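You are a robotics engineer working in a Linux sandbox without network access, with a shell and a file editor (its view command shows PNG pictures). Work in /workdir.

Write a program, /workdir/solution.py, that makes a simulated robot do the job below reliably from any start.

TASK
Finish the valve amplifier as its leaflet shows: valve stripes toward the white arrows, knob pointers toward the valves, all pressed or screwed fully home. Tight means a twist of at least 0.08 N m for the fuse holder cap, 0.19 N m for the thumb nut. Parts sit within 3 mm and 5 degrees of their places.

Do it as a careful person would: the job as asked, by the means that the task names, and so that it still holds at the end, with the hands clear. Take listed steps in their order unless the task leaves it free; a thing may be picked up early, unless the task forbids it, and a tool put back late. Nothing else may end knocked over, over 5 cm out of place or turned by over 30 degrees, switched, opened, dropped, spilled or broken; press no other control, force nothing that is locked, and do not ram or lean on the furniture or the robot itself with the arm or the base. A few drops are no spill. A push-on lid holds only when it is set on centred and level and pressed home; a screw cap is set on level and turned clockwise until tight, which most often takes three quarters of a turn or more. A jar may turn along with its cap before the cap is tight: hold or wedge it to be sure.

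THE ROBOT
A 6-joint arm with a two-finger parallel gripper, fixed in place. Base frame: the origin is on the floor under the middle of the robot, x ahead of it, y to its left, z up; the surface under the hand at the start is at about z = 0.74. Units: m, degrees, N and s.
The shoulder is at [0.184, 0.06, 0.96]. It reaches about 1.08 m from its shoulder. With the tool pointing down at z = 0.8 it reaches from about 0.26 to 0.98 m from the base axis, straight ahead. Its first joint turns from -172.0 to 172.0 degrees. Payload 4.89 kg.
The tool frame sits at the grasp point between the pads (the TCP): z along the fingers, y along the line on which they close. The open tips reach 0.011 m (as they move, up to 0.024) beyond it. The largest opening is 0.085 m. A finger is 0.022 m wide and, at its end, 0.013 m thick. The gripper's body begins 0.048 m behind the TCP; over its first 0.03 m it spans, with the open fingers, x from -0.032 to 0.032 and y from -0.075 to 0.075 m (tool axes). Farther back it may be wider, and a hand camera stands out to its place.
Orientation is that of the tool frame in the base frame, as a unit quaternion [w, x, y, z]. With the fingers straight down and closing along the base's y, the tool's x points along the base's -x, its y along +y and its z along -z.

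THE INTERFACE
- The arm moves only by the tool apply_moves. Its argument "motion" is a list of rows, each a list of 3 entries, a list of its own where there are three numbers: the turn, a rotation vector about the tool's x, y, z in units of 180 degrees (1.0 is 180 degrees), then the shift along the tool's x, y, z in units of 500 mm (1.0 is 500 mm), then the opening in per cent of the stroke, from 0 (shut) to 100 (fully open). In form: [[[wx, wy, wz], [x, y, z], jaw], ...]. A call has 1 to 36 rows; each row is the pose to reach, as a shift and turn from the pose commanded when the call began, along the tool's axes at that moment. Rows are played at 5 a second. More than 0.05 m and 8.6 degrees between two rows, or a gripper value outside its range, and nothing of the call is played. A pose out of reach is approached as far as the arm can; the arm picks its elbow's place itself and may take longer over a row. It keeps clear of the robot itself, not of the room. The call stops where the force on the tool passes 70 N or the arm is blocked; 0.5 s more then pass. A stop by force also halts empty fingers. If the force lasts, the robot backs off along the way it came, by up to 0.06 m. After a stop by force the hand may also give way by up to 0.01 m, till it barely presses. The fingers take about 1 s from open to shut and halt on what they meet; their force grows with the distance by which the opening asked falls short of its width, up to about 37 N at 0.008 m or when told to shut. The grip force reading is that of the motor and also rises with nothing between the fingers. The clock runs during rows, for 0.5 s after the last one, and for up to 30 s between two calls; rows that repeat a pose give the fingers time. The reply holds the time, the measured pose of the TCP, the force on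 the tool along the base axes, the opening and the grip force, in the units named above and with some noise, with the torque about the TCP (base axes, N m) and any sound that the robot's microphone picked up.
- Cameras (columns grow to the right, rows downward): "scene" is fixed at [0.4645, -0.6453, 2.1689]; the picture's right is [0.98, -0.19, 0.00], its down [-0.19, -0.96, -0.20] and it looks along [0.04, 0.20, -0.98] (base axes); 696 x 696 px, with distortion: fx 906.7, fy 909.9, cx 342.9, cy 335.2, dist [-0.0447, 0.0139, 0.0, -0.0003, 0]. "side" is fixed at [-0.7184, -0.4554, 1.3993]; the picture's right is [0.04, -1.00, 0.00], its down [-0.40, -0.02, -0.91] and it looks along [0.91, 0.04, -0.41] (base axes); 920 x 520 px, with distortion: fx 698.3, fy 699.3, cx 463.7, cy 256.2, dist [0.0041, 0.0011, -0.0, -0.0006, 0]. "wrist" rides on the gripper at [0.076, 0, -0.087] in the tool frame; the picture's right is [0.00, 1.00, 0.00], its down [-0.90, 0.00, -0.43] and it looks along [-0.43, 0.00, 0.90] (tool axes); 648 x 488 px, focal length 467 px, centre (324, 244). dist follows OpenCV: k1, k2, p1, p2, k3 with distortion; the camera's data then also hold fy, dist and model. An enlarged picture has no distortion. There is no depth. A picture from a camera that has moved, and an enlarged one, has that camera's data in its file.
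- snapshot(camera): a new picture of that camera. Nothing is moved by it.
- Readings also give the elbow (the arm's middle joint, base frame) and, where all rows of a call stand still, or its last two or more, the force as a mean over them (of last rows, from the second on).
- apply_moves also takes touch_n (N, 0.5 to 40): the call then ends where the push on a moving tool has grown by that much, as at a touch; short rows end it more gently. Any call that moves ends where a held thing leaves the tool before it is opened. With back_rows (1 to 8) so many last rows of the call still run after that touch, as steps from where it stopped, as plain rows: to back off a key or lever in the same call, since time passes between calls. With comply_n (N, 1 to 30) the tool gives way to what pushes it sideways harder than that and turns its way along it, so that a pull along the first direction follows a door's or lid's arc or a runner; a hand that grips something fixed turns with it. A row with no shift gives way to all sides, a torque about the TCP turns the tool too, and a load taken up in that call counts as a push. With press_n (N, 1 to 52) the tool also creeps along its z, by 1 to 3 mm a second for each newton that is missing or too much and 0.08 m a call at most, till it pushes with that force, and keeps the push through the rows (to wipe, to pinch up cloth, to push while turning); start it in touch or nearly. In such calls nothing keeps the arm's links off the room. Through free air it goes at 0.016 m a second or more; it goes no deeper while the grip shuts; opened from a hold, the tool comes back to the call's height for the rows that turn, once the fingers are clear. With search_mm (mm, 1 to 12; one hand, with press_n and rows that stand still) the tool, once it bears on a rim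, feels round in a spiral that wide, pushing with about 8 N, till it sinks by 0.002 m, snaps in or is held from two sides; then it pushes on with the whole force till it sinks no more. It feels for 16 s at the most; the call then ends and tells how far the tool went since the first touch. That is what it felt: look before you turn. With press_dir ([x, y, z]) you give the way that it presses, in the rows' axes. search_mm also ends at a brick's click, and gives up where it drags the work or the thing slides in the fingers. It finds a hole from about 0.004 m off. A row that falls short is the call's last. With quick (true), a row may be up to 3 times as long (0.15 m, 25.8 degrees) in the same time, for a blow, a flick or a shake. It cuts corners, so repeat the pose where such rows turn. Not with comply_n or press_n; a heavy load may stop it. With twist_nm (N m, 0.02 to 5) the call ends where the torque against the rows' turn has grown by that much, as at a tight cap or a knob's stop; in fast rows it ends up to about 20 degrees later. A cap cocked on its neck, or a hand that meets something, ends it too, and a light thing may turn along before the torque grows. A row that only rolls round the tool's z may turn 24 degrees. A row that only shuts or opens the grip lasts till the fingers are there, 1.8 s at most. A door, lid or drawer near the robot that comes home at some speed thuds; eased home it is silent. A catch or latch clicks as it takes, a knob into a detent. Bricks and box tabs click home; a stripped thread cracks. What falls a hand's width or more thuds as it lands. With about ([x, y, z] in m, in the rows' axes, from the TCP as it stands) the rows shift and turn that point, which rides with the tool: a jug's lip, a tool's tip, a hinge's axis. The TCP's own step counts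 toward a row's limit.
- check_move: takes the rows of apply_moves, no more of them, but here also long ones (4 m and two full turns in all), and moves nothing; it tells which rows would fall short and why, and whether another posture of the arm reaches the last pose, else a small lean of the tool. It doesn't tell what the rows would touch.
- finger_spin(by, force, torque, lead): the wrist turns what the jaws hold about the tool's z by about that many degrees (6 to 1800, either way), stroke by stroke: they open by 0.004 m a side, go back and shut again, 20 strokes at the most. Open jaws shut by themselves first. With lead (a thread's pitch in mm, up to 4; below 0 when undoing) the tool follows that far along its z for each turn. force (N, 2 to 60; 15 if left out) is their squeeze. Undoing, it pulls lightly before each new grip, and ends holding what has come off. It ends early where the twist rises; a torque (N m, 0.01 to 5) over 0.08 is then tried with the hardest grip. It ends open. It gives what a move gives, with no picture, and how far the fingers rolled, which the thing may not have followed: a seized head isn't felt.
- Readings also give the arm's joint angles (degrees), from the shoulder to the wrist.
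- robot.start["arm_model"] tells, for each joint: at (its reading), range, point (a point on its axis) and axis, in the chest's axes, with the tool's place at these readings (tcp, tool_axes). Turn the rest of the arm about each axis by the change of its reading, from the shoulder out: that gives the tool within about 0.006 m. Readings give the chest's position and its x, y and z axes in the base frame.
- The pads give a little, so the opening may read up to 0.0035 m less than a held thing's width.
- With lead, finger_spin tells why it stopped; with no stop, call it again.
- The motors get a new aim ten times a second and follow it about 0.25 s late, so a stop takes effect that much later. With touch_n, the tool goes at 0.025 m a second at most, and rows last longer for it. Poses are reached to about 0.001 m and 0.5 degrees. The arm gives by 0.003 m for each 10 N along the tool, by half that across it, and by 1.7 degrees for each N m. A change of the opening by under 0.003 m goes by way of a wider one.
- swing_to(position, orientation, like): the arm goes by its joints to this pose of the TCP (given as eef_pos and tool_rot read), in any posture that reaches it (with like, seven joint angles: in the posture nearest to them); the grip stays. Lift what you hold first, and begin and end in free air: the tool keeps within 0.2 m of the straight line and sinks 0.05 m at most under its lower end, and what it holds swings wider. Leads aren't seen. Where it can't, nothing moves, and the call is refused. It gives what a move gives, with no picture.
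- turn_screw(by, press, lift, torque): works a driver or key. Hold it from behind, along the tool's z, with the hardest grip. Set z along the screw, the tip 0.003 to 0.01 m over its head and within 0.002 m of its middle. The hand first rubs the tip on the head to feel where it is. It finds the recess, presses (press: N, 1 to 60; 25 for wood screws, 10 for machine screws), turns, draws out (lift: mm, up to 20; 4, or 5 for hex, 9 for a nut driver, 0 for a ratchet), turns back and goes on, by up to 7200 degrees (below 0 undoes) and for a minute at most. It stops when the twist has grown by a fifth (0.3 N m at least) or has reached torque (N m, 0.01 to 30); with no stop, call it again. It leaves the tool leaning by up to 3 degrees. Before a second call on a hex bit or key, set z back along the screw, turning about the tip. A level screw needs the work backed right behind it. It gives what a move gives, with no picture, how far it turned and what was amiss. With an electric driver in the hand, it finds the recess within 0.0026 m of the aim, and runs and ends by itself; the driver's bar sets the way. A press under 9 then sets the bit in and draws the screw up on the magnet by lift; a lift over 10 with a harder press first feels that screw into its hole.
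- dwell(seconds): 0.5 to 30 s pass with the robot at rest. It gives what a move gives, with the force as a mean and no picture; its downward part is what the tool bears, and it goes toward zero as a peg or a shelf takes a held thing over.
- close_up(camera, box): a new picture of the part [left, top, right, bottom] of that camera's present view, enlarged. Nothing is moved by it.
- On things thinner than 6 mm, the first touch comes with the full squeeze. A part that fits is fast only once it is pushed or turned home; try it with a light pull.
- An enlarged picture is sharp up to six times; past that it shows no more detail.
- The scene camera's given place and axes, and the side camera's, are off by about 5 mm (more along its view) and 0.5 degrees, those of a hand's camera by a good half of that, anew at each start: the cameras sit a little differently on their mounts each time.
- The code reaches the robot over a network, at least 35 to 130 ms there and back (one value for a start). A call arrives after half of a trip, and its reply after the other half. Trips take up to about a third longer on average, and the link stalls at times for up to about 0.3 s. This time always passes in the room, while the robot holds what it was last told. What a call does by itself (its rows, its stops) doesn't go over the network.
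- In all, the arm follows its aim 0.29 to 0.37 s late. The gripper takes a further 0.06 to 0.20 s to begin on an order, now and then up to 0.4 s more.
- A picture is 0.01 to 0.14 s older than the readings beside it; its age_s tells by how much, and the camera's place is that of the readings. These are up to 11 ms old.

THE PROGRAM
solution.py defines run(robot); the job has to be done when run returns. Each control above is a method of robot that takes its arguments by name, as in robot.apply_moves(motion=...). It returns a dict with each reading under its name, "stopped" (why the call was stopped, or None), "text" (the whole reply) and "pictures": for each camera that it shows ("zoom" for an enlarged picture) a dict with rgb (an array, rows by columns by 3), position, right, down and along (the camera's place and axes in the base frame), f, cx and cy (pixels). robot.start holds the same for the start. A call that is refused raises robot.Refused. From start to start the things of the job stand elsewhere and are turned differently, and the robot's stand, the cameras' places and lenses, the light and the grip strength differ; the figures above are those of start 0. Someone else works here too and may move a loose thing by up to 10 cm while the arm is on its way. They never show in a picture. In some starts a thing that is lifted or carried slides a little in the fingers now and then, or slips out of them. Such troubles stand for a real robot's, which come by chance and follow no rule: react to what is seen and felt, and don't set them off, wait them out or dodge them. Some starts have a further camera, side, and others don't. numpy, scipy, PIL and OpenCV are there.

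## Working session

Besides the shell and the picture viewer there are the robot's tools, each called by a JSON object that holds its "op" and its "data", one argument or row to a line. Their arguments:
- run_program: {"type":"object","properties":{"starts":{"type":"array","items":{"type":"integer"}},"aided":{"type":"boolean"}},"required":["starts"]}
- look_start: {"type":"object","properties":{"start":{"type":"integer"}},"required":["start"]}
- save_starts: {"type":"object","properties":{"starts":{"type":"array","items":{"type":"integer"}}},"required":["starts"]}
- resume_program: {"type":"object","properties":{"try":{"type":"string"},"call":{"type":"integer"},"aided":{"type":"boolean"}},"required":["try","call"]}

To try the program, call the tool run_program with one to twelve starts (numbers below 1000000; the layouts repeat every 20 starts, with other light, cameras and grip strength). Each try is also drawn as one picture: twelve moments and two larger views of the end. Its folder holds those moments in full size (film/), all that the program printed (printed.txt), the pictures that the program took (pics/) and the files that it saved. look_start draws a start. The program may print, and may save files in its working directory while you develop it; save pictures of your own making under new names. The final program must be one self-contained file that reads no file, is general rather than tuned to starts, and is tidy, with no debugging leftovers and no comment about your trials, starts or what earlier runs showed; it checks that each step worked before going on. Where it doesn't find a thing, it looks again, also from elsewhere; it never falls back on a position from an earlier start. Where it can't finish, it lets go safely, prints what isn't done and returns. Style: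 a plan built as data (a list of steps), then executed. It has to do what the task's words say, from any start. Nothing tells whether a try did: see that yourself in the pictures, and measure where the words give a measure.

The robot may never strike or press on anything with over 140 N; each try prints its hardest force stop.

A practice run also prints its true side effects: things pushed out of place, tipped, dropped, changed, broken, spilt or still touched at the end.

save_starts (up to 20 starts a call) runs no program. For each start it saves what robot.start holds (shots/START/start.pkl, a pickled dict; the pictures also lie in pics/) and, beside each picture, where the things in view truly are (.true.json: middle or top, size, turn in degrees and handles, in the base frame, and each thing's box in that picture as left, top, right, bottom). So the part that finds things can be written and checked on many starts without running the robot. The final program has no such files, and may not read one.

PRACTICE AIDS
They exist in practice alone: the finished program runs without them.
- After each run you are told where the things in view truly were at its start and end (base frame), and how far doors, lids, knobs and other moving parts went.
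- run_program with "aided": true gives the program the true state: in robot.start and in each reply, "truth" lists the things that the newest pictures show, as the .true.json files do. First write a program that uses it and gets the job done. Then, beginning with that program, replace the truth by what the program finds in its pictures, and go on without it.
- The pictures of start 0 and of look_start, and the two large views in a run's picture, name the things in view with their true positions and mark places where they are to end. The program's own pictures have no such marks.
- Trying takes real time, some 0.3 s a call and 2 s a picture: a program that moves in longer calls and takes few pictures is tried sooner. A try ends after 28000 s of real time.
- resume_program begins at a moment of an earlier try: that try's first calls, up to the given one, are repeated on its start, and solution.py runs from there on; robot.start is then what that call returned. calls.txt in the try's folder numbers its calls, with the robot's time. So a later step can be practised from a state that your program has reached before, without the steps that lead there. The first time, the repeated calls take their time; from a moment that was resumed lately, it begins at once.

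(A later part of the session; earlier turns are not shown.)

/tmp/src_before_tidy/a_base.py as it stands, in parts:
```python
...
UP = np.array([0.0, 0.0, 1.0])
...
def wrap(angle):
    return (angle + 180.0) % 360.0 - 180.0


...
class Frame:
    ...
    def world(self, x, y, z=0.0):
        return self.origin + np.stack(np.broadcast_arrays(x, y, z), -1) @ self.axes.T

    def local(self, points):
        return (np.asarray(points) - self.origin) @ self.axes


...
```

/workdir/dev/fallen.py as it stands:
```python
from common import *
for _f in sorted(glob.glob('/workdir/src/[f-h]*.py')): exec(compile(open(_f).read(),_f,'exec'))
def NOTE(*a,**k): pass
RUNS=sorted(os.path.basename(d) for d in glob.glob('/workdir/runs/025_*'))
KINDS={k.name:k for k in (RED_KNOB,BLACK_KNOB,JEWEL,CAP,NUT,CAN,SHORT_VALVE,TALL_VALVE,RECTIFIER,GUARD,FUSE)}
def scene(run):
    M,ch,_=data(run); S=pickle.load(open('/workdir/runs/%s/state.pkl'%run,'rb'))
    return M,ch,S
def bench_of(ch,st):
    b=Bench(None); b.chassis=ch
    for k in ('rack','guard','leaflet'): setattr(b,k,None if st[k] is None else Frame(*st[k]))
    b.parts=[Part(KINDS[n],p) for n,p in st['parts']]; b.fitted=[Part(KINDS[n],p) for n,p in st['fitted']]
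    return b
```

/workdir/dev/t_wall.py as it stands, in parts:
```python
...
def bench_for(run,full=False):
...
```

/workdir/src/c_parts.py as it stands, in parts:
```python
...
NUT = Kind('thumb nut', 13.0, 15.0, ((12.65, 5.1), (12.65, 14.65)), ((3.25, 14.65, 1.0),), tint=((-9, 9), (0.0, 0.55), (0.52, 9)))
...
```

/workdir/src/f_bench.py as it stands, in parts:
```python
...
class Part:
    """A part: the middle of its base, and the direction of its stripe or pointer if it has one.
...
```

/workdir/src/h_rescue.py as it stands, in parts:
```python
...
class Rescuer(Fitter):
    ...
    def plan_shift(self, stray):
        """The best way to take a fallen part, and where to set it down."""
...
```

```bash
cd /workdir && cat src/g_job.py
```

```text
# ---------------------------------------------------------------- handling the parts

class Grip:
    """How a kind of part is held and sent home.

    tips, width: the finger tips' height over the part's base, and the part's width there.
    seat: the base's height over the table when the part is home, or on the start of its thread.
    lead: how much higher it meets its fitting; below: how far it reaches down from its base.
    give: how far short of home a light touch may leave it once it has found its way in.
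    push: the force in newtons under which it snaps home, if it does.
    mark: the direction that its stripe or pointer has to take, from the chassis' back.
    """

    def __init__(self, tips, width, seat, lead, below=0.0, give=3.5, push=None, mark=None):
        self.width, self.seat, self.lead, self.below = width, seat, lead, below
        self.give, self.push, self.mark = give, push, mark
        self.height = tips + tip_length(width)
        self.opening = width + FINGER_PLAY


class Thread:
    """How far a part sinks until it is tight, the turn per row of a stroke, and the twist in N m that counts as tight."""

    def __init__(self, depth, step, twist):
        self.depth, self.step, self.twist = depth, step, twist


KNOB_GRIP = Grip(9, 24, 65.5, 10.5, give=10.4, push=12, mark=0)
GRIPS = {SHORT_VALVE: Grip(28, 28, 76.5, 13, below=13, give=9.8, push=19, mark=180),
         TALL_VALVE: Grip(46, 32, 76.5, 13, below=13, give=9.8, push=19, mark=180),
         RECTIFIER: Grip(44, 42, 76.5, 13, below=13, give=9.8, push=19, mark=180),
         CAN: Grip(50, 38, 62, 79, give=7.0, push=10), RED_KNOB: KNOB_GRIP, BLACK_KNOB: KNOB_GRIP,
         JEWEL: Grip(6, 20, 62, 12, give=6.0, push=19), FUSE: Grip(19, 6, 65, 16),
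         CAP: Grip(11, 22, 75, 22), NUT: Grip(3, 25.5, 195.5, 8), GUARD: Grip(2.5, 54, 175, 17, give=10.0)}
THREADS = {CAP: Thread(3.1, 4.0, 0.08), NUT: Thread(6.2, 8.0, 0.19)}
PITCH = 1.0
KNOBS = (RED_KNOB, BLACK_KNOB)
VALVES = (SHORT_VALVE, TALL_VALVE, RECTIFIER)
LEAST_ROOM, ENOUGH_ROOM, AMPLE_ROOM = 2.0, 5.0, 9.0
HOVER = 35.0
LIGHT_TOUCH, SEATED_TWIST = 4.0, 0.11
MARK_TOLERANCE = 3.3
STRAIGHT_VALVE = 0.46


def focus_height(kind):
    """The height over a part's base at which its telling edges are."""
    return 10.0 if kind in VALVES else kind.height if kind in (CAN, FUSE) else kind.height / 2


def read_mark(view, kind, base, axes=np.eye(3)):
    return pointer(view, base, axes) if kind in KNOBS else stripe(view, kind, base, axes)


class Fitter:
    """Takes parts from the bench and fits them.

    `held` is the part in the hand, in the hand's upright axes; `source` is the place, heading and lean at which to put it back.
    `blocked` lists places and headings at which the hand met something unforeseen.
    """

    def __init__(self, robot):
        self.arm = Arm(robot)
        self.bench = Bench(self.arm)
        self.held = self.source = None
        self.blocked = []

    # ------------------------------------------------------------ choosing headings

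    def room(self, kind, base, headings):
        """The room that the hand has at each heading, with a part of this kind at that place."""
        grip = GRIPS[kind]
        tcp, columns = base + UP * grip.height, self.bench.columns(base)
        room = np.array([clearance(columns, tcp, h, grip.width) if self.arm.allows(tcp, h) else -99.0 for h in headings])
        for place, heading in self.blocked:
            if apart(place, base) < 10:
                room -= 20.0 * (abs(wrap(np.array(headings) - heading)) < 18)
        return room

    def seat(self, kind, spot):
        return self.bench.chassis.world(*spot, GRIPS[kind].seat)

    def sight(self, kind, base, headings):
        """Whether the hand camera sees a part at that place from just above it, at each heading."""
        columns = self.bench.columns(base)
        return np.array([in_sight(columns, base + UP * (kind.height + HOVER), heading, base + UP * kind.height / 2)
                         for heading in headings])

    def best_heading(self, kind, base):
        headings = self.bench.back + np.arange(-180.0, 180.0, 5.0)
        room = self.room(kind, base, headings)
        worth = np.minimum(room, AMPLE_ROOM) + 3 * self.sight(kind, base, headings)
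        best = np.argmax(worth - 0.01 * abs(headings - self.bench.back))
        return room[best], headings[best]

    def way_to_take(self, part, spot):
        """The room that is left, and the heading at which to take a part so that it can also be fitted."""
        kind, grip = part.kind, GRIPS[part.kind]
        if grip.mark is None:
            return self.best_heading(kind, part.base)
        turns = np.arange(-165.0, 180.0, 30.0) if kind in KNOBS else np.arange(-70.0, 71.0, 5.0)
        headings = part.mark - grip.mark + turns
        room = np.minimum(self.room(kind, part.base, headings), self.room(kind, self.seat(kind, spot), self.bench.back + turns))
        if kind in KNOBS:
            best = np.argmax(np.minimum(room, AMPLE_ROOM) + 3 * self.sight(kind, part.base, headings) - 0.01 * abs(turns))
        else:
            best = np.argmax(np.minimum(room, ENOUGH_ROOM) - 0.08 * abs(turns))
        return room[best], headings[best]

    def free_stroke(self, kind, base):
        """The widest clockwise stroke that the hand can sweep at a place: its first heading and its angle."""
        headings = self.bench.back + np.arange(180.0, -181.0, -2.5)
        runs, count = ndimage.label(self.room(kind, base, headings) > 3.0)
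        if not count:
            raise Trouble('there is no room to turn the %s' % kind.name)
        widest = headings[runs == 1 + np.argmax(np.bincount(runs)[1:])]
        return widest[0], widest[0] - widest[-1]

    # ------------------------------------------------------------ taking and putting down

    def inspect(self, part, reach):
        """Looks closely at a part that stands under the hand."""
        kind = part.kind
        view = self.arm.look_at(part.base + UP * focus_height(kind), max(kind.radius, 10) + 12 + reach)
        score, base = pinpoint(view, kind, part.base, reach)
        NOTE('inspect', kind.name, score, base - part.base, part=Part(kind, base))
        if score < kind.faint:
            raise Trouble('the %s is not where it was seen' % kind.name)
        part.base = base
        if GRIPS[kind].mark is not None:
            strength, mark = read_mark(view, kind, base)
            NOTE('mark', strength, mark, part.mark)
            if strength > 2 * FAINT_MARK:
                part.mark = mark
            elif part.mark is None:
                raise Trouble('the mark on the %s does not show' % kind.name)

    def take(self, kind, spot):
        arm, bench = self.arm, self.bench
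        parts = [part for part in bench.parts if part.kind is kind and part.sure]
        if not parts:
            raise Trouble('no %s was found' % kind.name)
        part = max(parts, key=lambda p: self.best_heading(kind, p.base)[0]) if kind in LOOSE_STOCK else parts[0]
        part.sure, arm.jaw = False, GRIPS[kind].opening
        if kind in LOOSE_STOCK:
            bench.go(at_height(part.base, bench.table + bench.level), self.best_heading(kind, part.base)[1], ease=False)
            self.inspect(part, 6.0)
        elif kind in VALVES:
            heading = max(part.mark + 180 + np.array([35.0, -35.0]), key=lambda h: abs(wrap(h - bench.rack.yaw)))
            bench.go(at_height(part.base, bench.table + 165), heading, ease=False)
            self.inspect(part, 3.0)
        room, heading = self.way_to_take(part, spot)
        NOTE('way', room, wrap(heading - bench.back))
        if room < LEAST_ROOM and kind in KNOBS:
            headings = part.mark + np.arange(15.0, 360.0, 30.0)
            self.grasp(part, headings[np.argmax(self.room(kind, part.base, headings))])
            base = self.roomy_spots()[0]
            part = self.put_down(base, self.best_heading(kind, base)[1])
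            self.inspect(part, 4.0)
            room, heading = self.way_to_take(part, spot)
            NOTE('way', room, wrap(heading - bench.back))
        if room < 0:
            raise Trouble('there is no room to take the %s' % kind.name)
        self.grasp(part, heading)

    def approach(self, place, heading):
        """Goes to a place, straight if the hand is over it already."""
        if apart(self.arm.aim, place) < 5 and abs(wrap(heading - self.arm.heading)) < 5:
            self.arm.move(place, heading, step=10.0)
        else:
            self.bench.go(place, heading)

    def close_on(self, kind, tcp, heading, lean=0.0, widths=None):
        """Lowers the open fingers round a part and shuts them. `widths` are the least and most that it may measure."""
        arm, (least, most) = self.arm, widths or [GRIPS[kind].width] * 2
        arm.settle(at_height(tcp, arm.aim[2]), heading, lean)
        if arm.feel(tcp, 6.0) > 3.0:
            self.blocked.append((tcp, heading))
            raise Trouble('the fingers met something beside the %s' % kind.name)
        arm.settle(tcp, heading, lean)
        arm.set_jaw(0.0, rows=2)
        if not least - 4.0 < arm.width < most + 3.0:
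            raise Trouble('the fingers missed the %s' % kind.name)

    def hold(self, part):
        """Notes that the fingers have shut on a part."""
        axes, grip = self.arm.upright, GRIPS[part.kind]
        mark = None if part.mark is None else part.mark - bearing(axes[:, 0])
        self.held = Part(part.kind, (part.base - self.arm.place) @ axes * [1, 0, 1], mark)
        self.bench.level = max(SAFE_LEVEL, POST_TOP + 20 + grip.height + grip.below)

    def grasp(self, part, heading):
        arm, bench, kind, grip = self.arm, self.bench, part.kind, GRIPS[part.kind]
        arm.jaw = grip.opening
        bench.go(part.base + UP * (kind.height + HOVER), heading)
        self.inspect(part, 3.0)
        self.close_on(kind, part.base + UP * grip.height, heading)
        self.hold(part)
        self.source = (part.base, heading, 0.0)
        bench.parts.remove(part)
        if kind in LOOSE_STOCK:
            bench.vacated.append(part.base)
        self.measure_hold(kind, (3.0, 0.0), (0.0, 0.0))
        arm.move(arm.aim + UP * (grip.below + 20), step=6.0, ease=False)

    def measure_hold(self, kind, reach, doubt):
        """Finds from a picture how the part sits in the fingers: across them, along them and, if that matters, turned."""
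        arm, held, axes = self.arm, self.held, self.arm.upright
        base = arm.place + axes @ held.base
        view = arm.look_at(base + UP * focus_height(kind), max(kind.radius, 10) + 14 + 0.4 * reach[1])
        score, shift = edge_fit(view, *contour(view, kind, base, axes), axes.T[[0, 2]], reach, doubt)
        base = base + shift
        if held.mark is not None:
            score, shift = edge_fit(view, *contour(view, kind, base, axes), axes.T, 1.5)
            base = base + shift
        if kind in VALVES and score < STRAIGHT_VALVE:
            score, base, axes = self.measure_swing(view, score, base)
        NOTE('hold', kind.name, score, held.base, (base - arm.place) @ arm.upright - held.base, part=Part(kind, base))
        if score < kind.faint:
            raise Trouble('the %s does not sit straight in the fingers' % kind.name)
        held.base = (base - arm.place) @ arm.upright
        if held.mark is not None:
            strength, mark = read_mark(view, kind, base, axes)
            NOTE('mark', strength, wrap(mark), wrap(held.mark))
            if strength > FAINT_MARK and abs(wrap(mark - held.mark)) < 40:
                held.mark = mark

    def measure_swing(self, view, score, base):
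        """The score, base and axes of a valve that may have swung between the pads.

        If it has swung too far to be fitted, the hand is to lean by as much as it puts it back.
        """
        arm, held = self.arm, self.held
        pads = UP * (11 - tip_length(GRIPS[held.kind].width))
        fits = [(score + 0.03, 0, base, arm.upright)]
        for swing in range(-28, 29, 4):
            for side in range(-4, 5, 2):
                axes = arm.upright @ Rotation.from_rotvec([side, swing, 0], degrees=True).as_matrix()
                base = arm.place + arm.upright @ pads + axes @ (held.base - pads)
                for ways, reach in (([0, 2], (6.0, 1.0)), ([0, 1], 2.0), ([0, 2], (6.0, 8.0)), ([0, 1], 1.0)):
                    score, shift = edge_fit(view, *contour(view, held.kind, base, axes), axes.T[ways], reach)
                    base = base + shift
                fits.append((score - 0.003 * abs(swing), swing, base, axes))
        score, swing, base, axes = max(fits, key=lambda fit: fit[0])
        NOTE('swing', fits[0][0], score, swing, (base - arm.place) @ arm.upright)
        if abs(swing) >= 8 and score > held.kind.faint:
            held.base = Rotation.from_euler('y', -swing, degrees=True).apply((base - arm.place) @ arm.upright)
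            self.source = (*self.source[:2], -swing)
            raise Trouble('the %s has swung in the fingers' % held.kind.name)
        return score, base, axes

    def holding(self):
        if self.held is None or self.arm.slipped:
            return False
        return self.arm.width > max(min(GRIPS[self.held.kind].width, self.held.kind.height) - 8.0, 1.5)

    def follow_slide(self):
        """Finds how far the held part has slid on the way."""
        kind = self.held.kind
        if not self.holding():
            raise Trouble('the %s slipped out of the fingers' % kind.name)
        if kind is GUARD:
            self.measure_guard()
        else:
            self.measure_hold(BARE_FUSE if kind is FUSE else kind, (4.0, min(kind.height, 22.0)), (0.03, 0.008))

    def tcp_for(self, base, heading):
        return base - rot_z(heading) @ self.held.base

    def lower(self, home, give):
        """Lowers the held part until it is within `give` of the tool's place `home`, feeling for the way in.

        Gives that place as it was felt, or None if the part did not go in.
        """
        arm = self.arm
        arm.heard = ''
        for _ in range(2):
            left = arm.feel(home, LIGHT_TOUCH, 2.0 if self.held.kind is CAN else 1.0, beyond=4.0)
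            NOTE('lowered', self.held.kind.name, left, arm.heard)
            if left < give or 'snap' in arm.heard:
                return home
            arm.search(8.0)
            NOTE('searched', arm.place - home, arm.heard)
            home = at_height(arm.place, home[2])
            if arm.place[2] - home[2] < give or 'snap' in arm.heard:
                return home
        return None

    def let_go(self, lean=0.0):
        """Opens the fingers and lifts them off the part."""
        arm, kind = self.arm, self.held.kind
        clear = kind.height + self.held.base[2] + tip_length(GRIPS[kind].width) + 12
        self.held, self.bench.level = None, SAFE_LEVEL
        arm.set_jaw(max(GRIPS[kind].opening, arm.width + 8.0), rows=2)
        arm.move(arm.aim + UP * clear, lean=lean, step=10.0)

    def roomy_spots(self):
        """Spots among and between the places where parts have stood, the roomiest first."""
        bench = self.bench
        known = np.array([part.base for part in bench.parts if part.kind in LOOSE_STOCK] + bench.vacated)
        spots = np.unique(((known[:, None] + known) / 2).reshape(-1, 3), axis=0)
        columns = bench.columns(np.zeros(3))
        berths = columns[:, 2] + 0.7 * (columns[:, 3] - bench.table).clip(0, 100)
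        gaps = np.linalg.norm(spots[:, None, :2] - columns[:, :2], axis=2) - berths
        return spots[np.argsort(-gaps.min(1))]

    def put_down(self, base, heading, lean=0.0):
        """Sets the held part on the table or into a seat of the rack."""
        arm, bench, held = self.arm, self.bench, self.held
        tcp, sure = self.tcp_for(base, heading), held.sure
        bench.go(tcp + UP * 40, heading, lean)
        arm.settle(tcp + UP * 40, heading, lean)
        if held.kind in RACK_STOCK and base[2] > bench.table + 2:
            sure = self.lower(tcp, 7.0) is not None and sure
        else:
            arm.feel(tcp, LIGHT_TOUCH, step=2.0, beyond=12.0)
        self.let_go(lean)
        part = Part(held.kind, base, None if held.mark is None else held.mark + heading, sure)
        if held.kind is GUARD:
            bench.guard = Frame(base, part.mark)
        else:
            bench.parts.append(part)
        return part

    # ------------------------------------------------------------ fitting

    def fit_heading(self, spot):
        kind, grip = self.held.kind, GRIPS[self.held.kind]
        if kind is GUARD:
            headings = self.bench.chassis.yaw - self.held.mark + np.array([0.0, 180.0])
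            return min(headings, key=lambda h: abs(self.arm.wrist_turn(self.seat(kind, spot), h)))
        if kind in THREADS:
            return self.free_stroke(kind, self.seat(kind, spot) - UP * THREADS[kind].depth)[0]
        if grip.mark is None:
            return self.best_heading(kind, self.seat(kind, spot))[1]
        return self.bench.back + grip.mark - self.held.mark

    def set_on(self, spot):
        """Carries the held part to its fitting and lowers it into it. Gives the tool's place with the part home."""
        arm, bench, kind, grip = self.arm, self.bench, self.held.kind, GRIPS[self.held.kind]
        seat, heading = self.seat(kind, spot), self.fit_heading(spot)
        if kind is not GUARD:
            bench.go(at_height(seat, bench.table + bench.level), bench.back if kind is NUT else heading, ease=False)
            bench.check_chassis()
        bench.go(self.tcp_for(seat, heading) + UP * (grip.lead + 24), heading)
        self.follow_slide()
        heading = self.fit_heading(spot)
        home = self.tcp_for(seat, heading)
        NOTE('room', self.room(kind, seat, [heading]), wrap(heading - bench.back))
        arm.move(home + UP * (grip.lead + 4), heading, step=4.0)
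        arm.settle(home + UP * (grip.lead + 4), heading)
        home = self.lower(home, grip.give)
        if home is None:
            raise Trouble('the %s did not go in' % kind.name)
        return home

    def leave(self, base):
        """Leaves the held part on the chassis."""
        self.bench.fitted.append(Part(self.held.kind, self.bench.chassis.local(base)))
        self.let_go()

    def examine(self, kind, base):
        """How far a part stands above the place where it should be, and by how much its mark is off."""
        arm, bench, grip = self.arm, self.bench, GRIPS[kind]
        if kind in VALVES:
            bench.face(base, bench.back, -12, 320)
        view = arm.look_at(base + UP * focus_height(kind), max(kind.radius, 10) + 18)
        reach, doubt = ((2.5, 3.0), (0.0, 0.0)) if kind is FUSE else ((2.5 if grip.push else 1.0, 14.0), (0.0, 0.005))
        score, shift = edge_fit(view, *contour(view, kind, base, np.eye(3)), np.array([arm.upright[:, 1], UP]), reach, doubt)
        strength, mark = (0.0, 0.0) if grip.mark is None else read_mark(view, kind, base + shift)
        NOTE('gap', kind.name, score, shift, strength, None if grip.mark is None else wrap(mark - bench.back - grip.mark), part=Part(kind, base + shift))
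        if score < kind.faint:
            return np.inf, 0.0
        return shift[2], wrap(mark - bench.back - grip.mark) if strength > FAINT_MARK else 0.0

    def press(self, kind, base, heading):
        """Presses on a part's top with the shut fingers."""
        arm = self.arm
        top = base + UP * (kind.height + tip_length(0.0))
        self.approach(top + UP * 25, heading)
        arm.set_jaw(0.0)
        arm.feel(top, GRIPS[kind].push + 8, 1.0, beyond=12.0)
        arm.move(top + UP * 20, step=5.0)
        arm.set_jaw(GRIPS[kind].opening)

    def take_off(self, base, heading):
        """Takes the part that was fitted last back into the hand."""
        arm, part = self.arm, self.bench.fitted[-1]
        kind, grip = part.kind, GRIPS[part.kind]
        arm.jaw = grip.opening
        self.approach(base + UP * (kind.height + HOVER), heading)
        self.close_on(kind, base + UP * grip.height, heading)
        self.bench.fitted.pop()
        self.hold(Part(kind, base, None if grip.mark is None else self.bench.back + grip.mark))
        arm.feel(arm.aim + UP * (grip.lead + 10), 30.0, 1.0, way=UP)
        self.follow_slide()

    def push_on(self, kind, spot):
        arm, grip, seat = self.arm, GRIPS[kind], self.seat(kind, spot)
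        self.take(kind, spot)
        home = self.set_on(spot)
        heading = arm.heading
        if grip.push is not None and 'snap' not in arm.heard:
            arm.feel(home, grip.push, 1.0, beyond=0.33 * grip.push + 5)
            NOTE('pushed', kind.name, arm.place - home, arm.heard)
        arm.move(at_height(home, arm.place[2]), ease=False)
        self.leave(seat)
        gap, twist = self.examine(kind, seat)
        for _ in range(2):
            if grip.push is not None and 'snap' not in arm.heard and gap < np.inf:
                self.press(kind, seat, heading)
                gap, twist = self.examine(kind, seat)
        home = 'snap' in arm.heard or gap < (1.5 if grip.push else 4.0)
        if not home or abs(twist) > MARK_TOLERANCE or FORCE(kind):
            self.take_off(seat, heading)
            raise Trouble('the %s did not sit right' % kind.name)

    def regrip(self, kind, place, heading):
        arm = self.arm
        arm.set_jaw(GRIPS[kind].width + 8)
        arm.move(place, heading, ease=False)
        arm.settle(place, heading)
        arm.set_jaw(0.0)
        if abs(arm.width - GRIPS[kind].width) > 3.0:
            raise Trouble('the %s is not on its thread' % kind.name)

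    def tighten(self, thread, sweep):
        """Turns on in small steps and stops under load. Tells whether the wrist felt the twist that counts as tight."""
        twists = []
        while len(twists) < min(sweep, 100.0) / 2.0 and max(twists, default=0.0) < thread.twist + 0.07:
            self.arm.turn(2.0, 2.0)
            twists.append(self.arm.twist)
        NOTE('tighten', (100 * np.array(twists)).astype(int))
        return twists[-1] >= thread.twist + 0.07 or np.mean(sorted(twists)[-5:]) > thread.twist + 0.03

    def screw_on(self, kind, spot):
        arm, grip, thread = self.arm, GRIPS[kind], THREADS[kind]
        tight = self.seat(kind, spot) - UP * thread.depth
        self.take(kind, spot)
        first, sweep = self.free_stroke(kind, tight)
        NOTE('stroke', wrap(first - self.bench.back), sweep)
        self.set_on(spot)
        self.held.base = -UP * grip.height
        turned, seated = 0.0, False
        while True:
            roll = arm.roll
            if seated and self.tighten(thread, sweep):
                break
            left = max(thread.depth - PITCH * turned / 360, 0.0)
            seated = not seated and not arm.turn(sweep, thread.step, min(PITCH * sweep / 360, left), twist_nm=SEATED_TWIST)
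            turned += arm.roll - roll
            if turned > 360 * (thread.depth / PITCH + 3):
                raise Trouble('the %s does not get tight' % kind.name)
            self.regrip(kind, tight + UP * (grip.height + max(thread.depth - PITCH * turned / 360, 0.0)), first)
        NOTE('seated', kind.name, turned, arm.heard)
        self.leave(tight)
        if self.examine(kind, tight)[0] > 2.0 and turned < 300 * thread.depth / PITCH:
            raise Trouble('the %s is tight but not home' % kind.name)

    def measure_guard(self):
        hand, view = Frame(self.arm.place, bearing(self.arm.upright[:, 0])), self.arm.look()
        guard = Frame(hand.world(*self.held.base) - UP * 4, hand.yaw + self.held.mark)
        _, shift = edge_fit(view, *(guard.world(*edges.T) for edges in GUARD_EDGES), hand.axes.T[[0, 2]], (4.0, 7.0))
        score, guard = fit_frame(view, Frame(guard.origin + shift, guard.yaw), *GUARD_EDGES, reach=2.5)
        NOTE('hold guard', score, hand.local(guard.origin), wrap(guard.yaw - hand.yaw))
        if score < 0.45:
            raise Trouble('the guard does not sit straight in the fingers')
        self.held = Part(GUARD, hand.local(guard.origin), wrap(guard.yaw - hand.yaw))

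    def take_guard(self):
        arm, bench, grip = self.arm, self.bench, GRIPS[GUARD]
        if bench.guard is None:
            raise Trouble('the guard was not found')
        middle = bench.guard.origin
        across = min(bench.guard.yaw + np.array([90.0, -90.0]), key=lambda h: abs(arm.wrist_turn(middle, h)))
        _, guard = find_guard(bench.see(middle + UP * GUARD_TOP, across, 5, 400), bench.guard, 120, range(-40, 41, 4))
        guard = Frame(guard.origin, min((guard.yaw, guard.yaw + 180), key=lambda h: abs(arm.wrist_turn(middle, h))))
        arm.jaw = grip.opening
        bench.go(guard.world(0, 0, grip.height + 40), guard.yaw)
        score, guard = fit_frame(arm.look(), guard, *GUARD_EDGES)
        NOTE('guard', score)
        if score < 0.5:
            raise Trouble('the guard is not where it was seen')
        self.close_on(GUARD, guard.world(0, 0, grip.height), guard.yaw)
        self.hold(Part(GUARD, guard.origin, guard.yaw))
        self.source, bench.guard = (guard.origin, guard.yaw, 0.0), None
        arm.move(arm.aim + UP * 30, step=5.0, ease=False)

    def lay_on(self, kind, spot):
        bench, seat = self.bench, Frame(self.seat(kind, spot), self.bench.chassis.yaw)
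        bench.check_chassis()
        self.take_guard()
        self.set_on(spot)
        self.leave(seat.origin)
        score, guard = fit_frame(bench.see(seat.origin, bench.back, 15, 330), seat, *GUARD_EDGES)
        NOTE('guard on', score, seat.local(guard.origin), wrap(guard.yaw - seat.yaw))
        if score < 0.45 or apart(guard.origin, seat.origin) > 2.5:
            raise Trouble('the guard does not lie on its posts')
```

```bash
cd /workdir && cat src/a_base.py src/i_plan.py src/f_bench.py
```

```text
"""Assembles the valve amplifier as its leaflet shows.

Lengths are in millimetres and angles in degrees. The chassis frame has its origin on the table
under the middle socket, x along the row of sockets (left to right) and y toward the back.
A heading is the direction in which the hand camera looks while the fingers point down.
"""
from functools import partial

import cv2
import numpy as np
from scipy import ndimage
from scipy.optimize import least_squares
from scipy.spatial.transform import Rotation

UP = np.array([0.0, 0.0, 1.0])
TABLE_GUESS = 740.0

DECK = 62.0
SOCKET_TOP = 76.0
SOCKETS = [(52.0 * k, 0.0) for k in range(-2, 3)]
SHAFTS = [(-130.0 + 52.0 * k, -57.0) for k in range(4)]
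LAMP = (82.0, -57.0)
HOLDER = (135.0, -57.0)
POSTS = [(-150.0, 0.0), (150.0, 0.0)]
POST_SHOULDER = 186.0
POST_TOP = 203.0


class Trouble(Exception):
    """A step did not work."""


# ---------------------------------------------------------------- geometry

def wrap(angle):
    return (angle + 180.0) % 360.0 - 180.0


def rot_z(angle):
    c, s = np.cos(np.radians(angle)), np.sin(np.radians(angle))
    return np.array([[c, -s, 0.0], [s, c, 0.0], [0.0, 0.0, 1.0]])


def direction(angle):
    return rot_z(angle)[:, 0]


def bearing(vector):
    return float(np.degrees(np.arctan2(vector[1], vector[0])))


def pointing_down(heading, lean=0.0):
    """Tool axes for a heading; a positive lean turns the camera toward looking straight down."""
    return rot_z(heading) @ np.diag([-1.0, 1.0, -1.0]) @ Rotation.from_euler('y', lean, degrees=True).as_matrix()


def at_height(point, z):
    return np.array([point[0], point[1], z], float)


def unit(vectors):
    return vectors / np.linalg.norm(vectors, axis=-1, keepdims=True)


def apart(a, b):
    return float(np.hypot(a[0] - b[0], a[1] - b[1]))


class Frame:
    """An upright frame: an origin and a turn about the vertical."""

    def __init__(self, origin, yaw):
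        self.origin, self.yaw = np.array(origin, float), float(yaw)
        self.axes = rot_z(yaw)

    def world(self, x, y, z=0.0):
        return self.origin + np.stack(np.broadcast_arrays(x, y, z), -1) @ self.axes.T

    def local(self, points):
        return (np.asarray(points) - self.origin) @ self.axes


class View:
    """A picture with its camera. `mount` corrects the camera's given place (shift, then turn)."""

    def __init__(self, picture, mount=np.zeros(6)):
        self.picture = picture
        self.rgb = np.ascontiguousarray(picture['rgb'])
        u, _, v = np.linalg.svd(np.array([picture['right'], picture['down'], picture['along']]).T)
        self.given_axes = u @ v
        self.given_place = 1000.0 * np.array(picture['position'])
        self.focal = np.array([picture['f'], picture.get('fy') or picture['f']])
        self.centre = np.array([picture['cx'], picture['cy']]) - 0.5
        self.dist = picture.get('dist')
        self.clear = np.ones(self.rgb.shape[:2], np.uint8)
        self.remount(mount)

    def remount(self, mount):
        self.mount = mount
        self.place = self.given_place + self.given_axes @ mount[:3]
        self.axes = self.given_axes @ Rotation.from_rotvec(mount[3:6], degrees=True).as_matrix()

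    def pixels(self, points):
        local = (np.asarray(points) - self.place) @ self.axes
        flat = local[..., :2] / np.maximum(local[..., 2:], 1e-3)
        if self.dist is not None:
            k1, k2, p1, p2, k3 = self.dist
            x, y = flat[..., 0], flat[..., 1]
            r = np.minimum(x * x + y * y, 1.0)
            gain = 1 + r * (k1 + r * (k2 + r * k3))
            flat = np.stack([x * gain + 2 * p1 * x * y + p2 * (r + 2 * x * x),
                             y * gain + p1 * (r + 2 * y * y) + 2 * p2 * x * y], -1)
        return flat * self.focal + self.centre

    def sees(self, points, margin=0.0):
        size = np.array(self.rgb.shape[1::-1]) - 1
        pixels = self.pixels(points)
        return ((pixels >= margin) & (pixels <= size - margin)).all(-1)

    def shows(self, points):
        """Whether points are in the picture and not known to be covered."""
        pixels = np.clip(np.rint(self.pixels(points)), 0, np.array(self.clear.shape[::-1]) - 1).astype(int)
        return self.sees(points) & (self.clear[pixels[..., 1], pixels[..., 0]] > 0)

    def grain(self, point):
        """Millimetres to a pixel at that point."""
        return float((np.asarray(point) - self.place) @ self.axes[:, 2] / self.focal[0])

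    def colours(self, points, image=None):
        """The picture's values at points in space, in an array of the points' shape."""
        image = self.rgb if image is None else image
        pixels = self.pixels(points).astype(np.float32)
        flat = pixels.reshape(-1, pixels.shape[-2], 2)
        values = cv2.remap(image, flat[..., 0], flat[..., 1], cv2.INTER_LINEAR, borderMode=cv2.BORDER_REPLICATE)
        return values.reshape(pixels.shape[:-1] + image.shape[2:]).astype(np.float32)

    def smoothed(self, point, blur):
        """The picture, blurred by that many millimetres at the point's distance."""
        sigma = max(blur / abs(self.grain(point)), 0.3)
        return cv2.GaussianBlur(self.rgb.astype(np.float32), (0, 0), sigma)


def grid(half_x, half_y, step):
    nx, ny = int(round(half_x / step)), int(round(half_y / step))
    return np.meshgrid(np.arange(-nx, nx + 1) * step, np.arange(-ny, ny + 1) * step)


def peak(scores):
    """The highest score of a map and its place (column, row) from the map's middle, between cells."""
    row, col = np.unravel_index(np.argmax(scores), scores.shape)
    place = np.array([col - (scores.shape[1] - 1) / 2, row - (scores.shape[0] - 1) / 2])
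    for k, line, i in ((0, scores[row], col), (1, scores[:, col], row)):
        if 0 < i < len(line) - 1:
            place[k] += 0.5 * (line[i + 1] - line[i - 1]) / max(2 * line[i] - line[i - 1] - line[i + 1], 1e-9)
    return float(scores[row, col]), place


# ---------------------------------------------------------------- the plan

ATTEMPTS = 6
# The leaflet's steps as (action, part, place on the chassis, name of the place).
PLAN = [
    (Fitter.push_on, SHORT_VALVE, SOCKETS[0], 'socket 1'),
    (Fitter.push_on, SHORT_VALVE, SOCKETS[1], 'socket 2'),
    (Fitter.push_on, TALL_VALVE, SOCKETS[2], 'socket 3'),
    (Fitter.push_on, TALL_VALVE, SOCKETS[3], 'socket 4'),
    (Fitter.push_on, RECTIFIER, SOCKETS[4], 'socket 5'),
    (Fitter.push_on, CAN, SOCKETS[0], 'valve 1'),
    (Fitter.push_on, CAN, SOCKETS[1], 'valve 2'),
    (Fitter.push_on, RED_KNOB, SHAFTS[0], 'shaft 1'),
    (Fitter.push_on, BLACK_KNOB, SHAFTS[1], 'shaft 2'),
    (Fitter.push_on, BLACK_KNOB, SHAFTS[2], 'shaft 3'),
    (Fitter.push_on, RED_KNOB, SHAFTS[3], 'shaft 4'),
    (Fitter.push_on, JEWEL, LAMP, 'the lamp'),
    (Fitter.push_on, FUSE, HOLDER, 'the fuse holder'),
    (Fitter.screw_on, CAP, HOLDER, 'the fuse holder'),
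    (Fitter.lay_on, GUARD, (0.0, 0.0), 'the posts'),
    (Fitter.screw_on, NUT, POSTS[0], 'the left post'),
    (Fitter.screw_on, NUT, POSTS[1], 'the right post'),
]


def carry_out(fitter, action, kind, spot):
    """Does one step. After a trouble it clears the hand, looks again and has another go."""
    fitted = len(fitter.bench.fitted)
    for attempt in range(ATTEMPTS):
        NOTE('==', kind.name, attempt)
        try:
            if attempt:
                fitter.recover(kind)
            fitter.make_ready(kind)
            return action(fitter, kind, spot)
        except Trouble as trouble:
            print('%s: %s' % (kind.name, trouble))
            NOTE('!!', trouble)
            if len(fitter.bench.fitted) > fitted:
                break
    raise Trouble('the %s could not be fitted' % kind.name)


def run(robot):
    fitter, steps = Rescuer(robot), list(PLAN)
    try:
        fitter.bench.survey()
        while steps:
            carry_out(fitter, *steps[0][:3])
            steps.pop(0)
    except Exception as trouble:
        print('Stopped: %s' % trouble)
        NOTE(traceback.format_exc())
    try:
        fitter.clear_hand()
    except Exception as trouble:
        print('The hand may not be clear: %s' % trouble)
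    for _, kind, _, place in steps:
        print('Not done: the %s on %s' % (kind.name, place))
    if not steps:
        print('The amplifier is finished.')


# ---------------------------------------------------------------- the bench

SAFE_LEVEL = 245.0
FAINT_MARK = 0.15
LOOSE_STOCK = {RED_KNOB: 2, BLACK_KNOB: 2, JEWEL: 1, CAP: 1, NUT: 2, CAN: 2}
RACK_STOCK = {SHORT_VALVE: 2, TALL_VALVE: 2, RECTIFIER: 1, FUSE: 1}
# Views as (x, y on the chassis, heading from its back, lean, distance).
CHASSIS_VIEWS = ((0, 0, 0, 0, 320), (-90, 0, 0, 0, 320), (-30, -90, 80, 0, 320), (30, 70, 80, 10, 320),
                 (0, 0, 30, 25, 320), (90, 0, 0, -12, 370), (-20, 70, -90, 0, 320), (20, -90, -90, 15, 320))
OVERVIEW = (0, 60, 0, 10, 480)
LEAFLET_VIEW = (0, 330, 0, -5, 600)
LOOSE_VIEWS = ((270, 40, -90, 5, 520), (290, -40, 0, 0, 450), (290, 150, 0, 0, 450))
MORE_LOOSE_VIEWS = ((250, -110, 70, 15, 380), (250, 210, 70, 15, 380), (380, 40, 70, 15, 420))
RACK_VIEWS = ((-300, 50, 80, 10, 470), (-320, 20, 0, 5, 520), (-300, 50, -80, 10, 520))


class Part:
    """A part: the middle of its base, and the direction of its stripe or pointer if it has one.

    It is `sure` if it is known to stand upright there.
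    """

    def __init__(self, kind, base, mark=None, sure=True, axis=UP):
        self.kind, self.base, self.mark, self.sure, self.axis = kind, base, mark, sure, axis


class Bench:
    """What is known of the things on the table, and the looks that keep it up to date.

    `parts` wait on the table or in the rack; `fitted` are on the chassis, in its frame.
    `references` are the poses and pictures of the first survey, and `surveyed` the parts' bodies at that time.
    """

    def __init__(self, arm):
        self.arm = arm
        self.chassis = self.rack = self.guard = self.leaflet = None
        self.parts, self.fitted, self.vacated = [], [], []
        self.references, self.surveyed, self.grey = [], None, None
        self.level = SAFE_LEVEL

    @property
    def back(self):
        return self.chassis.yaw + 90.0

    @property
    def table(self):
        return TABLE_GUESS if self.chassis is None else self.chassis.origin[2]

    def go(self, place, heading, lean=0.0, ease=True):
        self.arm.travel(place, heading, lean, self.table + self.level, ease)

    def face(self, target, heading, lean, distance):
        """Turns the hand camera to the target, from a safe height."""
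        place = viewpoint(target, heading, lean, distance)
        place[2] = max(place[2], self.table + self.level)
        place = self.arm.within_reach(place, pointing_down(heading, lean))
        roll = self.arm.wrist_turn(place, heading)
        self.go(place, heading + roll - np.clip(roll, -WRIST_LIMIT, WRIST_LIMIT), lean, ease=False)

    def see(self, target, heading, lean, distance):
        self.face(target, heading, lean, distance)
        view = self.arm.look()
        if self.surveyed is None:
            self.references.append((self.arm.aim, self.arm.heading, lean, view))
        return view

    def see_from(self, x, y, turn, lean, distance):
        return self.see(self.chassis.world(x, y), self.back + turn, lean, distance)

    def columns(self, around, radius=12.0):
        """Everything that the hand could meet, except what stands right at a place."""
        columns = [chassis_columns(self.chassis), leaflet_columns(self.leaflet), block(self.rack, *RACK_SPAN, -30, 30, RACK_TOP)]
        columns += [part_columns(part.kind, part.base) for part in self.parts]
        columns += [block(self.chassis, -168, 168, -27, 27, part.base[2] + GUARD_TOP) if part.kind is GUARD
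                    else part_columns(part.kind, self.chassis.world(*part.base)) for part in self.fitted]
        if self.guard is not None:
            columns.append(block(self.guard, -168, 168, -27, 27, GUARD_TOP))
        columns = np.vstack(columns)
        return columns[(np.hypot(*(columns[:, :2] - around[:2]).T) > radius) | (columns[:, 2] == 0)]

    def relief(self):
        """The heights of all that is known, with the unsurveyed corner at the back right as out of bounds."""
        return Relief(self.chassis.origin, np.vstack([self.columns(np.zeros(3)), block(self.chassis, 460, 760, 190, 490, 250)]))

    def bodies(self):
        """The corners of a convex body round each round part, whether it waits or is fitted."""
        things = [(part.kind, part.base) for part in self.parts]
        things += [(part.kind, self.chassis.world(*part.base)) for part in self.fitted if part.kind is not GUARD]
        return [np.vstack([ring_points(base, np.eye(3), kind.radius + 3, z, np.arange(0, 360, 30)) for z in (0, kind.height + 2)])
                for kind, base in things]

    def hide_furniture(self, view):
        """Marks the chassis, what is on it and the leaflet as not to be searched."""
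        boxes = [((-182, -91, 0), (182, 103, DECK)), ((-152, 47, DECK), (157, 103, 112))]
        boxes += [((x - 6, y - 6, DECK), (x + 6, y + 6, POST_TOP)) for x, y in POSTS]
        for part in self.fitted:
            half = np.array([168 if part.kind is GUARD else part.kind.radius, part.kind.radius, 0])
            boxes.append((part.base - half, part.base + half + UP * part.kind.height))
        for low, high in boxes:
            cover(view, self.chassis.world(*box_corners(low, high).T))
        if self.leaflet is not None:
            cover(view, self.leaflet.world(*leaflet_points(np.array([-210, 210, 210, -210]), np.array([0, 0, 297, 297])).T))
        return view

    def survey(self):
        self.find_chassis()
        self.grey = table_grey(self.see_from(*OVERVIEW))
        views = [self.see_from(*place) for place in LOOSE_VIEWS + (LEAFLET_VIEW,) + RACK_VIEWS[:1]]
        self.leaflet = find_leaflet([self.hide_furniture(view) for view in views], self.chassis)
        NOTE('leaflet', 0.0, self.chassis.local(self.leaflet.origin), wrap(self.leaflet.yaw - self.chassis.yaw))
        self.find_rack(views[-1])
        self.find_guard(views[-1])
        self.find_loose(views[:3])
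        self.surveyed = self.bodies()

    def find_chassis(self):
        """Finds the bare chassis and, from its pin holes, the hand camera's true mount."""
        arm = self.arm
        cameras, pictures = zip(*arm.robot.start['pictures'].items())
        for swing in (-35, 70, -35, None):
            for _, guess in sorted((spot_chassis(View(picture)) for picture in pictures), key=lambda found: -found[0]):
                _, chassis = spot_chassis(self.see(guess.world(0, 0, DECK), guess.yaw + 90, 10, 420))
                if self.calibrate(chassis):
                    return
            if swing is not None:
                self.go(arm.pivot + rot_z(swing) @ (arm.aim - arm.pivot), arm.heading + swing, ease=False)
                pictures = [arm.robot.snapshot(camera=name)['pictures'][name] for name in cameras]
        raise Trouble('the chassis was not found')

    def calibrate(self, chassis):
        views = []
        for x, y, turn, lean, distance in CHASSIS_VIEWS:
            views.append(self.see(chassis.world(x, y, SOCKET_TOP), chassis.yaw + 90 + turn, lean, distance))
            if len(views) == 1 and len(pin_holes(views[0], chassis, 16)[0]) < 24:
                return False
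        for reach in (16, 2):
            chassis, mount, error = adjust(views, [pin_holes(view, chassis, reach) for view in views], chassis)
        if error > 0.4:
            return False
        self.chassis, self.arm.mount = chassis, mount
        self.arm.learn_bias()
        return True

    def panel_fits(self, view):
        points, onward = (self.chassis.world(*edges.T) for edges in PANEL_EDGES)
        score, shift = edge_fit(view, points, onward, self.chassis.axes.T, 3.0)
        NOTE('panel', score, shift @ self.chassis.axes)
        return score > 0.45 and np.linalg.norm(shift) < 1.0

    def check_chassis(self):
        if not self.panel_fits(self.arm.look()) and not self.panel_fits(self.see_from(*OVERVIEW)):
            raise Trouble('the chassis is not where it was')

    def follow_chassis(self):
        """Finds the chassis anew if it has been moved."""
        for turn in (0, 30, -30):
            view = self.see_from(0, 60, turn, 10, 480)
            if self.panel_fits(view):
                return
            _, rough = spot_chassis(view)
            score, chassis = fit_frame(view, Frame(at_height(rough.origin, self.table), rough.yaw), *PANEL_EDGES, reach=8.0)
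            NOTE('chassis anew', score, self.chassis.local(chassis.origin), wrap(chassis.yaw - self.chassis.yaw))
            if score > 0.55:
                self.chassis = chassis
                return
        raise Trouble('the chassis was not found again')

    def find_again(self, kind):
        self.follow_chassis()
        if kind is GUARD:
            self.find_guard()
        elif kind in RACK_STOCK:
            self.find_rack()
        else:
            self.find_loose()

    def stock(self, kind):
        """How many parts of a kind are still to be fitted."""
        return {**LOOSE_STOCK, **RACK_STOCK}[kind] - sum(part.kind is kind for part in self.fitted)

    def missing(self, kinds):
        return [kind for kind in kinds if sum(part.kind is kind for part in self.parts) < self.stock(kind)]

    def find_loose(self, views=None):
        """Finds the parts that stand on the table, with more looks if any is missing."""
        views = views or [self.see_from(*place) for place in LOOSE_VIEWS]
        area = Frame(self.chassis.world(290, 40), self.chassis.yaw)
        known = [part for part in self.parts if part.sure]
        for more in ((), MORE_LOOSE_VIEWS):
            views = [self.hide_furniture(view) for view in views + [self.see_from(*place) for place in more]]
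            self.parts = [part for part in self.parts if part.kind not in LOOSE_STOCK]
            for kind in self.missing(LOOSE_STOCK):
                found = candidates(views, kind, area, 220, 300)[:self.stock(kind)]
                NOTE(kind.name, [(round(score, 2), self.chassis.local(base)[:2]) for score, base in found])
                for base in (base for score, base in found if score > 0.5):
                    unmoved = any(part.kind is kind and apart(part.base, base) < 6 for part in known)
                    self.parts.append(Part(kind, base, sure=unmoved or self.surveyed is None))
            if not self.missing(LOOSE_STOCK):
                return

    def find_rack(self, view=None):
        """Finds the rack and what stands in it, with more looks if anything is missing."""
        for place in RACK_VIEWS:
            self.rack = find_rack(view or self.see_from(*place), Frame(self.chassis.world(-270, 40), self.back))
            view = None
            views = [self.see(self.rack.world(-20, 0, 30), self.rack.yaw + turn, -8, 350) for turn in (40, -40)]
            self.parts = [part for part in self.parts if part.kind not in RACK_STOCK]
            shifts = []
            for seat in RACK_SEATS:
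                base = self.rack.world(seat, 0, RACK_TOP)
                kind = valve_kind(views, base)
                if kind in self.missing(RACK_STOCK):
                    fits = [pinpoint(seen, kind, base, 7.0) for seen in views]
                    score, found = max(fits, key=lambda fit: fit[0])
                    strength, mark = max(stripe(seen, kind, fit[1]) for seen, fit in zip(views, fits))
                    NOTE(kind.name, np.array([10 * fit[0] for fit in fits]), self.rack.local(found), strength, wrap(mark - self.rack.yaw - 180))
                    if score > 0.38:
                        self.parts.append(Part(kind, found, mark, sure=strength > FAINT_MARK))
                        shifts.append(found - base)
            if shifts:
                self.rack = Frame(self.rack.origin + np.median(shifts, 0), self.rack.yaw)
            self.parts += [Part(FUSE, self.rack.world(RACK_FUSE, 0, 4.0))] * self.stock(FUSE)
            if not self.missing(RACK_STOCK):
                return

    def find_guard(self, view=None):
        """Finds the guard on the table, or else on its posts."""
        area = Frame(self.chassis.world(-360, 40), self.back)
        for place in RACK_VIEWS:
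            score, guard = find_guard(view or self.see_from(*place), area, 200, range(-40, 41, 4))
            view = None
            NOTE('guard', score)
            if score > 0.45:
                self.guard = guard
                return
        view = self.see_from(*OVERVIEW)
        seats = [Frame(self.chassis.world(0, 0, top - GUARD_TOP + 3), self.chassis.yaw) for top in (POST_SHOULDER, POST_TOP)]
        score, guard = max((find_guard(view, seat, 20, range(-8, 9, 4)) for seat in seats), key=lambda found: found[0])
        NOTE('guard on the posts', score, self.chassis.local(guard.origin))
        self.guard = guard if score > 0.45 else None

    def changes(self, kind):
        """Repeats the survey's looks. Gives the places where something new has the colour of a kind of part."""
        pairs = []
        for place, heading, lean, old in self.references:
            self.go(place, heading, lean, ease=False)
            new = self.arm.look()
            old.remount(self.arm.mount)
            for corners in self.bodies():
                cover(new, corners)
            pairs.append((painted_over(old, self.surveyed), new))
        return new_spots(pairs, kind, self.relief(), Frame(self.chassis.world(0, 40), self.chassis.yaw))

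    def locate(self, kind, around):
        """Looks from four sides at a part that lies near a place in any attitude. Gives the match, 1 being fair, and the part."""
        relief, views = self.relief(), []
        for turn in (135, 45, -45, -135):
            self.face(around, self.back + turn, -8, 370)
            views.append(self.arm.look_at(around, max(kind.height, 45)))
            relief.shade(views[-1], around)
        score, base, axis = fit_pose(views, kind, around, relief, self.grey)
        mark = max(stripe(view, kind, base) for view in views)[1] if kind in RACK_STOCK else None
        NOTE('locate', kind.name, score, self.chassis.local(around), self.chassis.local(base), np.degrees(np.arccos(axis[2])), mark)
        return score / SHAPES[kind].fair, Part(kind, base, mark, axis=axis)

    def find_stray(self, kind):
        """Finds a part that has fallen or been moved, or gives None: first where it is believed to be, then anywhere."""
        for part in [part for part in self.parts if part.kind is kind and not part.sure]:
            self.parts.remove(part)
            match, stray = self.locate(kind, part.base + UP * min(kind.radius, kind.height / 2))
            as_believed = stray.axis[2] > 0.995 and np.linalg.norm(stray.base - part.base) < 3
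            if match > (0.7 if as_believed else 1.2):
                return stray
        best, found = 1.0, None
        for spot in self.changes(kind)[:4]:
            match, stray = self.locate(kind, spot)
            if match > best:
                best, found = match, stray
            if best > 1.4:
                break
        return found
```

```bash
cd /workdir/dev && grep -n "locate\|no room\|shift" ../runs/032_start308/log.txt | cut -c1-220 | tail -30; cat > t_wall2.py <<'EOF'
from t_wall import *
import time
for run,base,up in (('032_start308',(196,-42.4,0),1),('032_start301',(193,82.8,0),1),('032_start303',(205,45.6,14.7),-1)):
  for full in (False,True):
    f,ch=bench_for(run,full); stray=Part(NUT,ch.world(*base),axis=up*UP)
    t=time.time()
    try:
        h,l=f.plan_shift(stray); print(run,full,'ok',round(h.worth,1),wrap(h.heading-ch.yaw),h.lean,h.retake,ch.local(l[0]).round(),time.time()-t)
    except Trouble as e: print(run,full,e,time.time()-t)
EOF
python3 t_wall2.py
```

```text
848:  * locate fuse holder cap 0.69 [326. -18.  11.] [313.4 -26.5   9.9] 90.12 None
850:  * shift {'worth': np.float64(17.664411327984713), 'tcp': array([ 195. , -517.4,  766. ]), 'heading': np.float64(-111.20300049243457), 'lean': 0.0, 'width': 22, 'release': np.float64(-0.12359992014353338), 'foot': a
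851:travel<go<shift t 1461.5 [325.  -19.9  85.4] h -60.5 F [-0.2 -0.8 -0.1] Tz -0.02 w 34.3 0.1 
852:feel<close_on<shift t 1465.6 [324.9 -19.6  25.8] h -60.5 F [-0.4 -0.5  0.3] Tz 0.01 w 34.3 0.0 
853:set_jaw<close_on<shift t 1467.4 [324.8 -19.7  25.7] h -60.5 F [0.6 0.  0.8] Tz 0.0 w 21.2 24.7 
854:move<shift<make_ready t 1469.8 [324.2 -20.4  65.7] h -60.5 F [0.4 0.8 0. ] Tz 0.03 w 21.2 25.4 
856:feel<put_down<shift t 1480.3 [288.1  51.7  25.7] h -89.8 F [-0.7 -1.1 -0.3] Tz 0.0 w 21.2 24.6 ["stopped in row 24: the force on the tool changed by as much as was asked; the commanded pose now lies on the row's line
860:set_jaw<withdraw<shift t 1489.6 [291.   52.4 274.4] h -89.8 F [ 0.   0.5 -0.6] Tz -0.03 w 85.4 0.1 
862:  # picture 189 look_at<locate<locate<find_stray
864:  # picture 190 look_at<locate<locate<find_stray
866:  # picture 191 look_at<locate<locate<find_stray
868:  # picture 192 look_at<locate<locate<find_stray
869:  * locate fuse holder cap 0.78 [290.  52.  11.] [275.2  50.   10.4] 89.86 None
871:  * shift {'worth': np.float64(30.442101641429037), 'tcp': array([ 259.1, -555.6,  767.9]), 'heading': np.float64(39.50280505739423), 'lean': -35.0, 'width': 22, 'release': np.float64(54.858105456855014), 'foot': arr
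872:travel<go<shift t 1528.2 [300.2  50.4  91.7] h 90.0 F [-0.3  0.2  0.3] Tz -0.04 w 34.7 0.0 
873:travel<go<shift t 1530.0 [299.1  50.7  87.6] h 90.0 F [-0.2 -0.8 -0.6] Tz -0.01 w 34.7 0.0 
874:settle<close_on<shift t 1531.0 [300.1  50.7  87.3] h 90.0 F [-0.9  0.7  0.1] Tz 0.01 w 34.7 0.1 
875:settle<close_on<shift t 1532.0 [299.8  49.9  87.4] h 90.0 F [ 0.1  0.6 -0.5] Tz 0.01 w 34.7 0.1 
876:feel<close_on<shift t 1536.0 [299.9  49.3  26.9] h 90.0 F [ 0.5  0.  -0.6] Tz 0.0 w 34.7 0.1 
877:settle<close_on<shift t 1537.0 [298.9  49.6  28.2] h 90.0 F [-0.2  0.1  0.3] Tz 0.01 w 34.7 0.1 
878:settle<close_on<shift t 1538.0 [299.2  50.3  28. ] h 90.0 F [-0.6  0.2 -0.7] Tz 0.04 w 34.7 0.1 
879:set_jaw<close_on<shift t 1539.7 [299.4  50.4  28. ] h 90.1 F [-0.6  0.2  0.1] Tz 0.02 w 21.8 24.6 
880:move<shift<make_ready t 1542.0 [299.3  50.3  67.1] h 90.0 F [ 0.2  0.2 -0.4] Tz 0.02 w 21.8 24.5 
883:feel<put_down<shift t 1558.0 [307.2  48.9  24.2] h -105.0 F [-0.4 -0.3  1.1] Tz -0.02 w 21.8 25.0 ["stopped in row 23: the force on the tool changed by as much as was asked; the commanded pose now lies on the row's l
887:set_jaw<withdraw<shift t 1568.6 [306.6  48.7 275.6] h -105.0 F [ 0.2  0.5 -0.1] Tz -0.02 w 84.7 0.1 
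889:  # picture 193 look_at<locate<locate<find_stray
891:  # picture 194 look_at<locate<locate<find_stray
893:  # picture 195 look_at<locate<locate<find_stray
895:  # picture 196 look_at<locate<locate<find_stray
896:  * locate fuse holder cap 0.88 [290.  52.  11.] [290.5  53.9  -0.3] 2.52 None
032_start308 False ok 24.2 170.71995959377955 -20.0 None [300.  36.   0.] 2.5920917987823486
032_start308 True ok 24.2 170.71995959377955 -20.0 None [379.  57.   0.] 2.0350024700164795
032_start301 False there is no room to take the fallen thumb nut 2.145475387573242
032_start301 True ok 17.2 -171.83978991374744 -35.0 None [358. -28.   0.] 1.9590389728546143
032_start303 False there is no room to take the fallen thumb nut 2.149324893951416
032_start303 True ok 5.8 -7.89632425245145 62.0 180.0 [384.  34.   0.] 2.107792615890503
```

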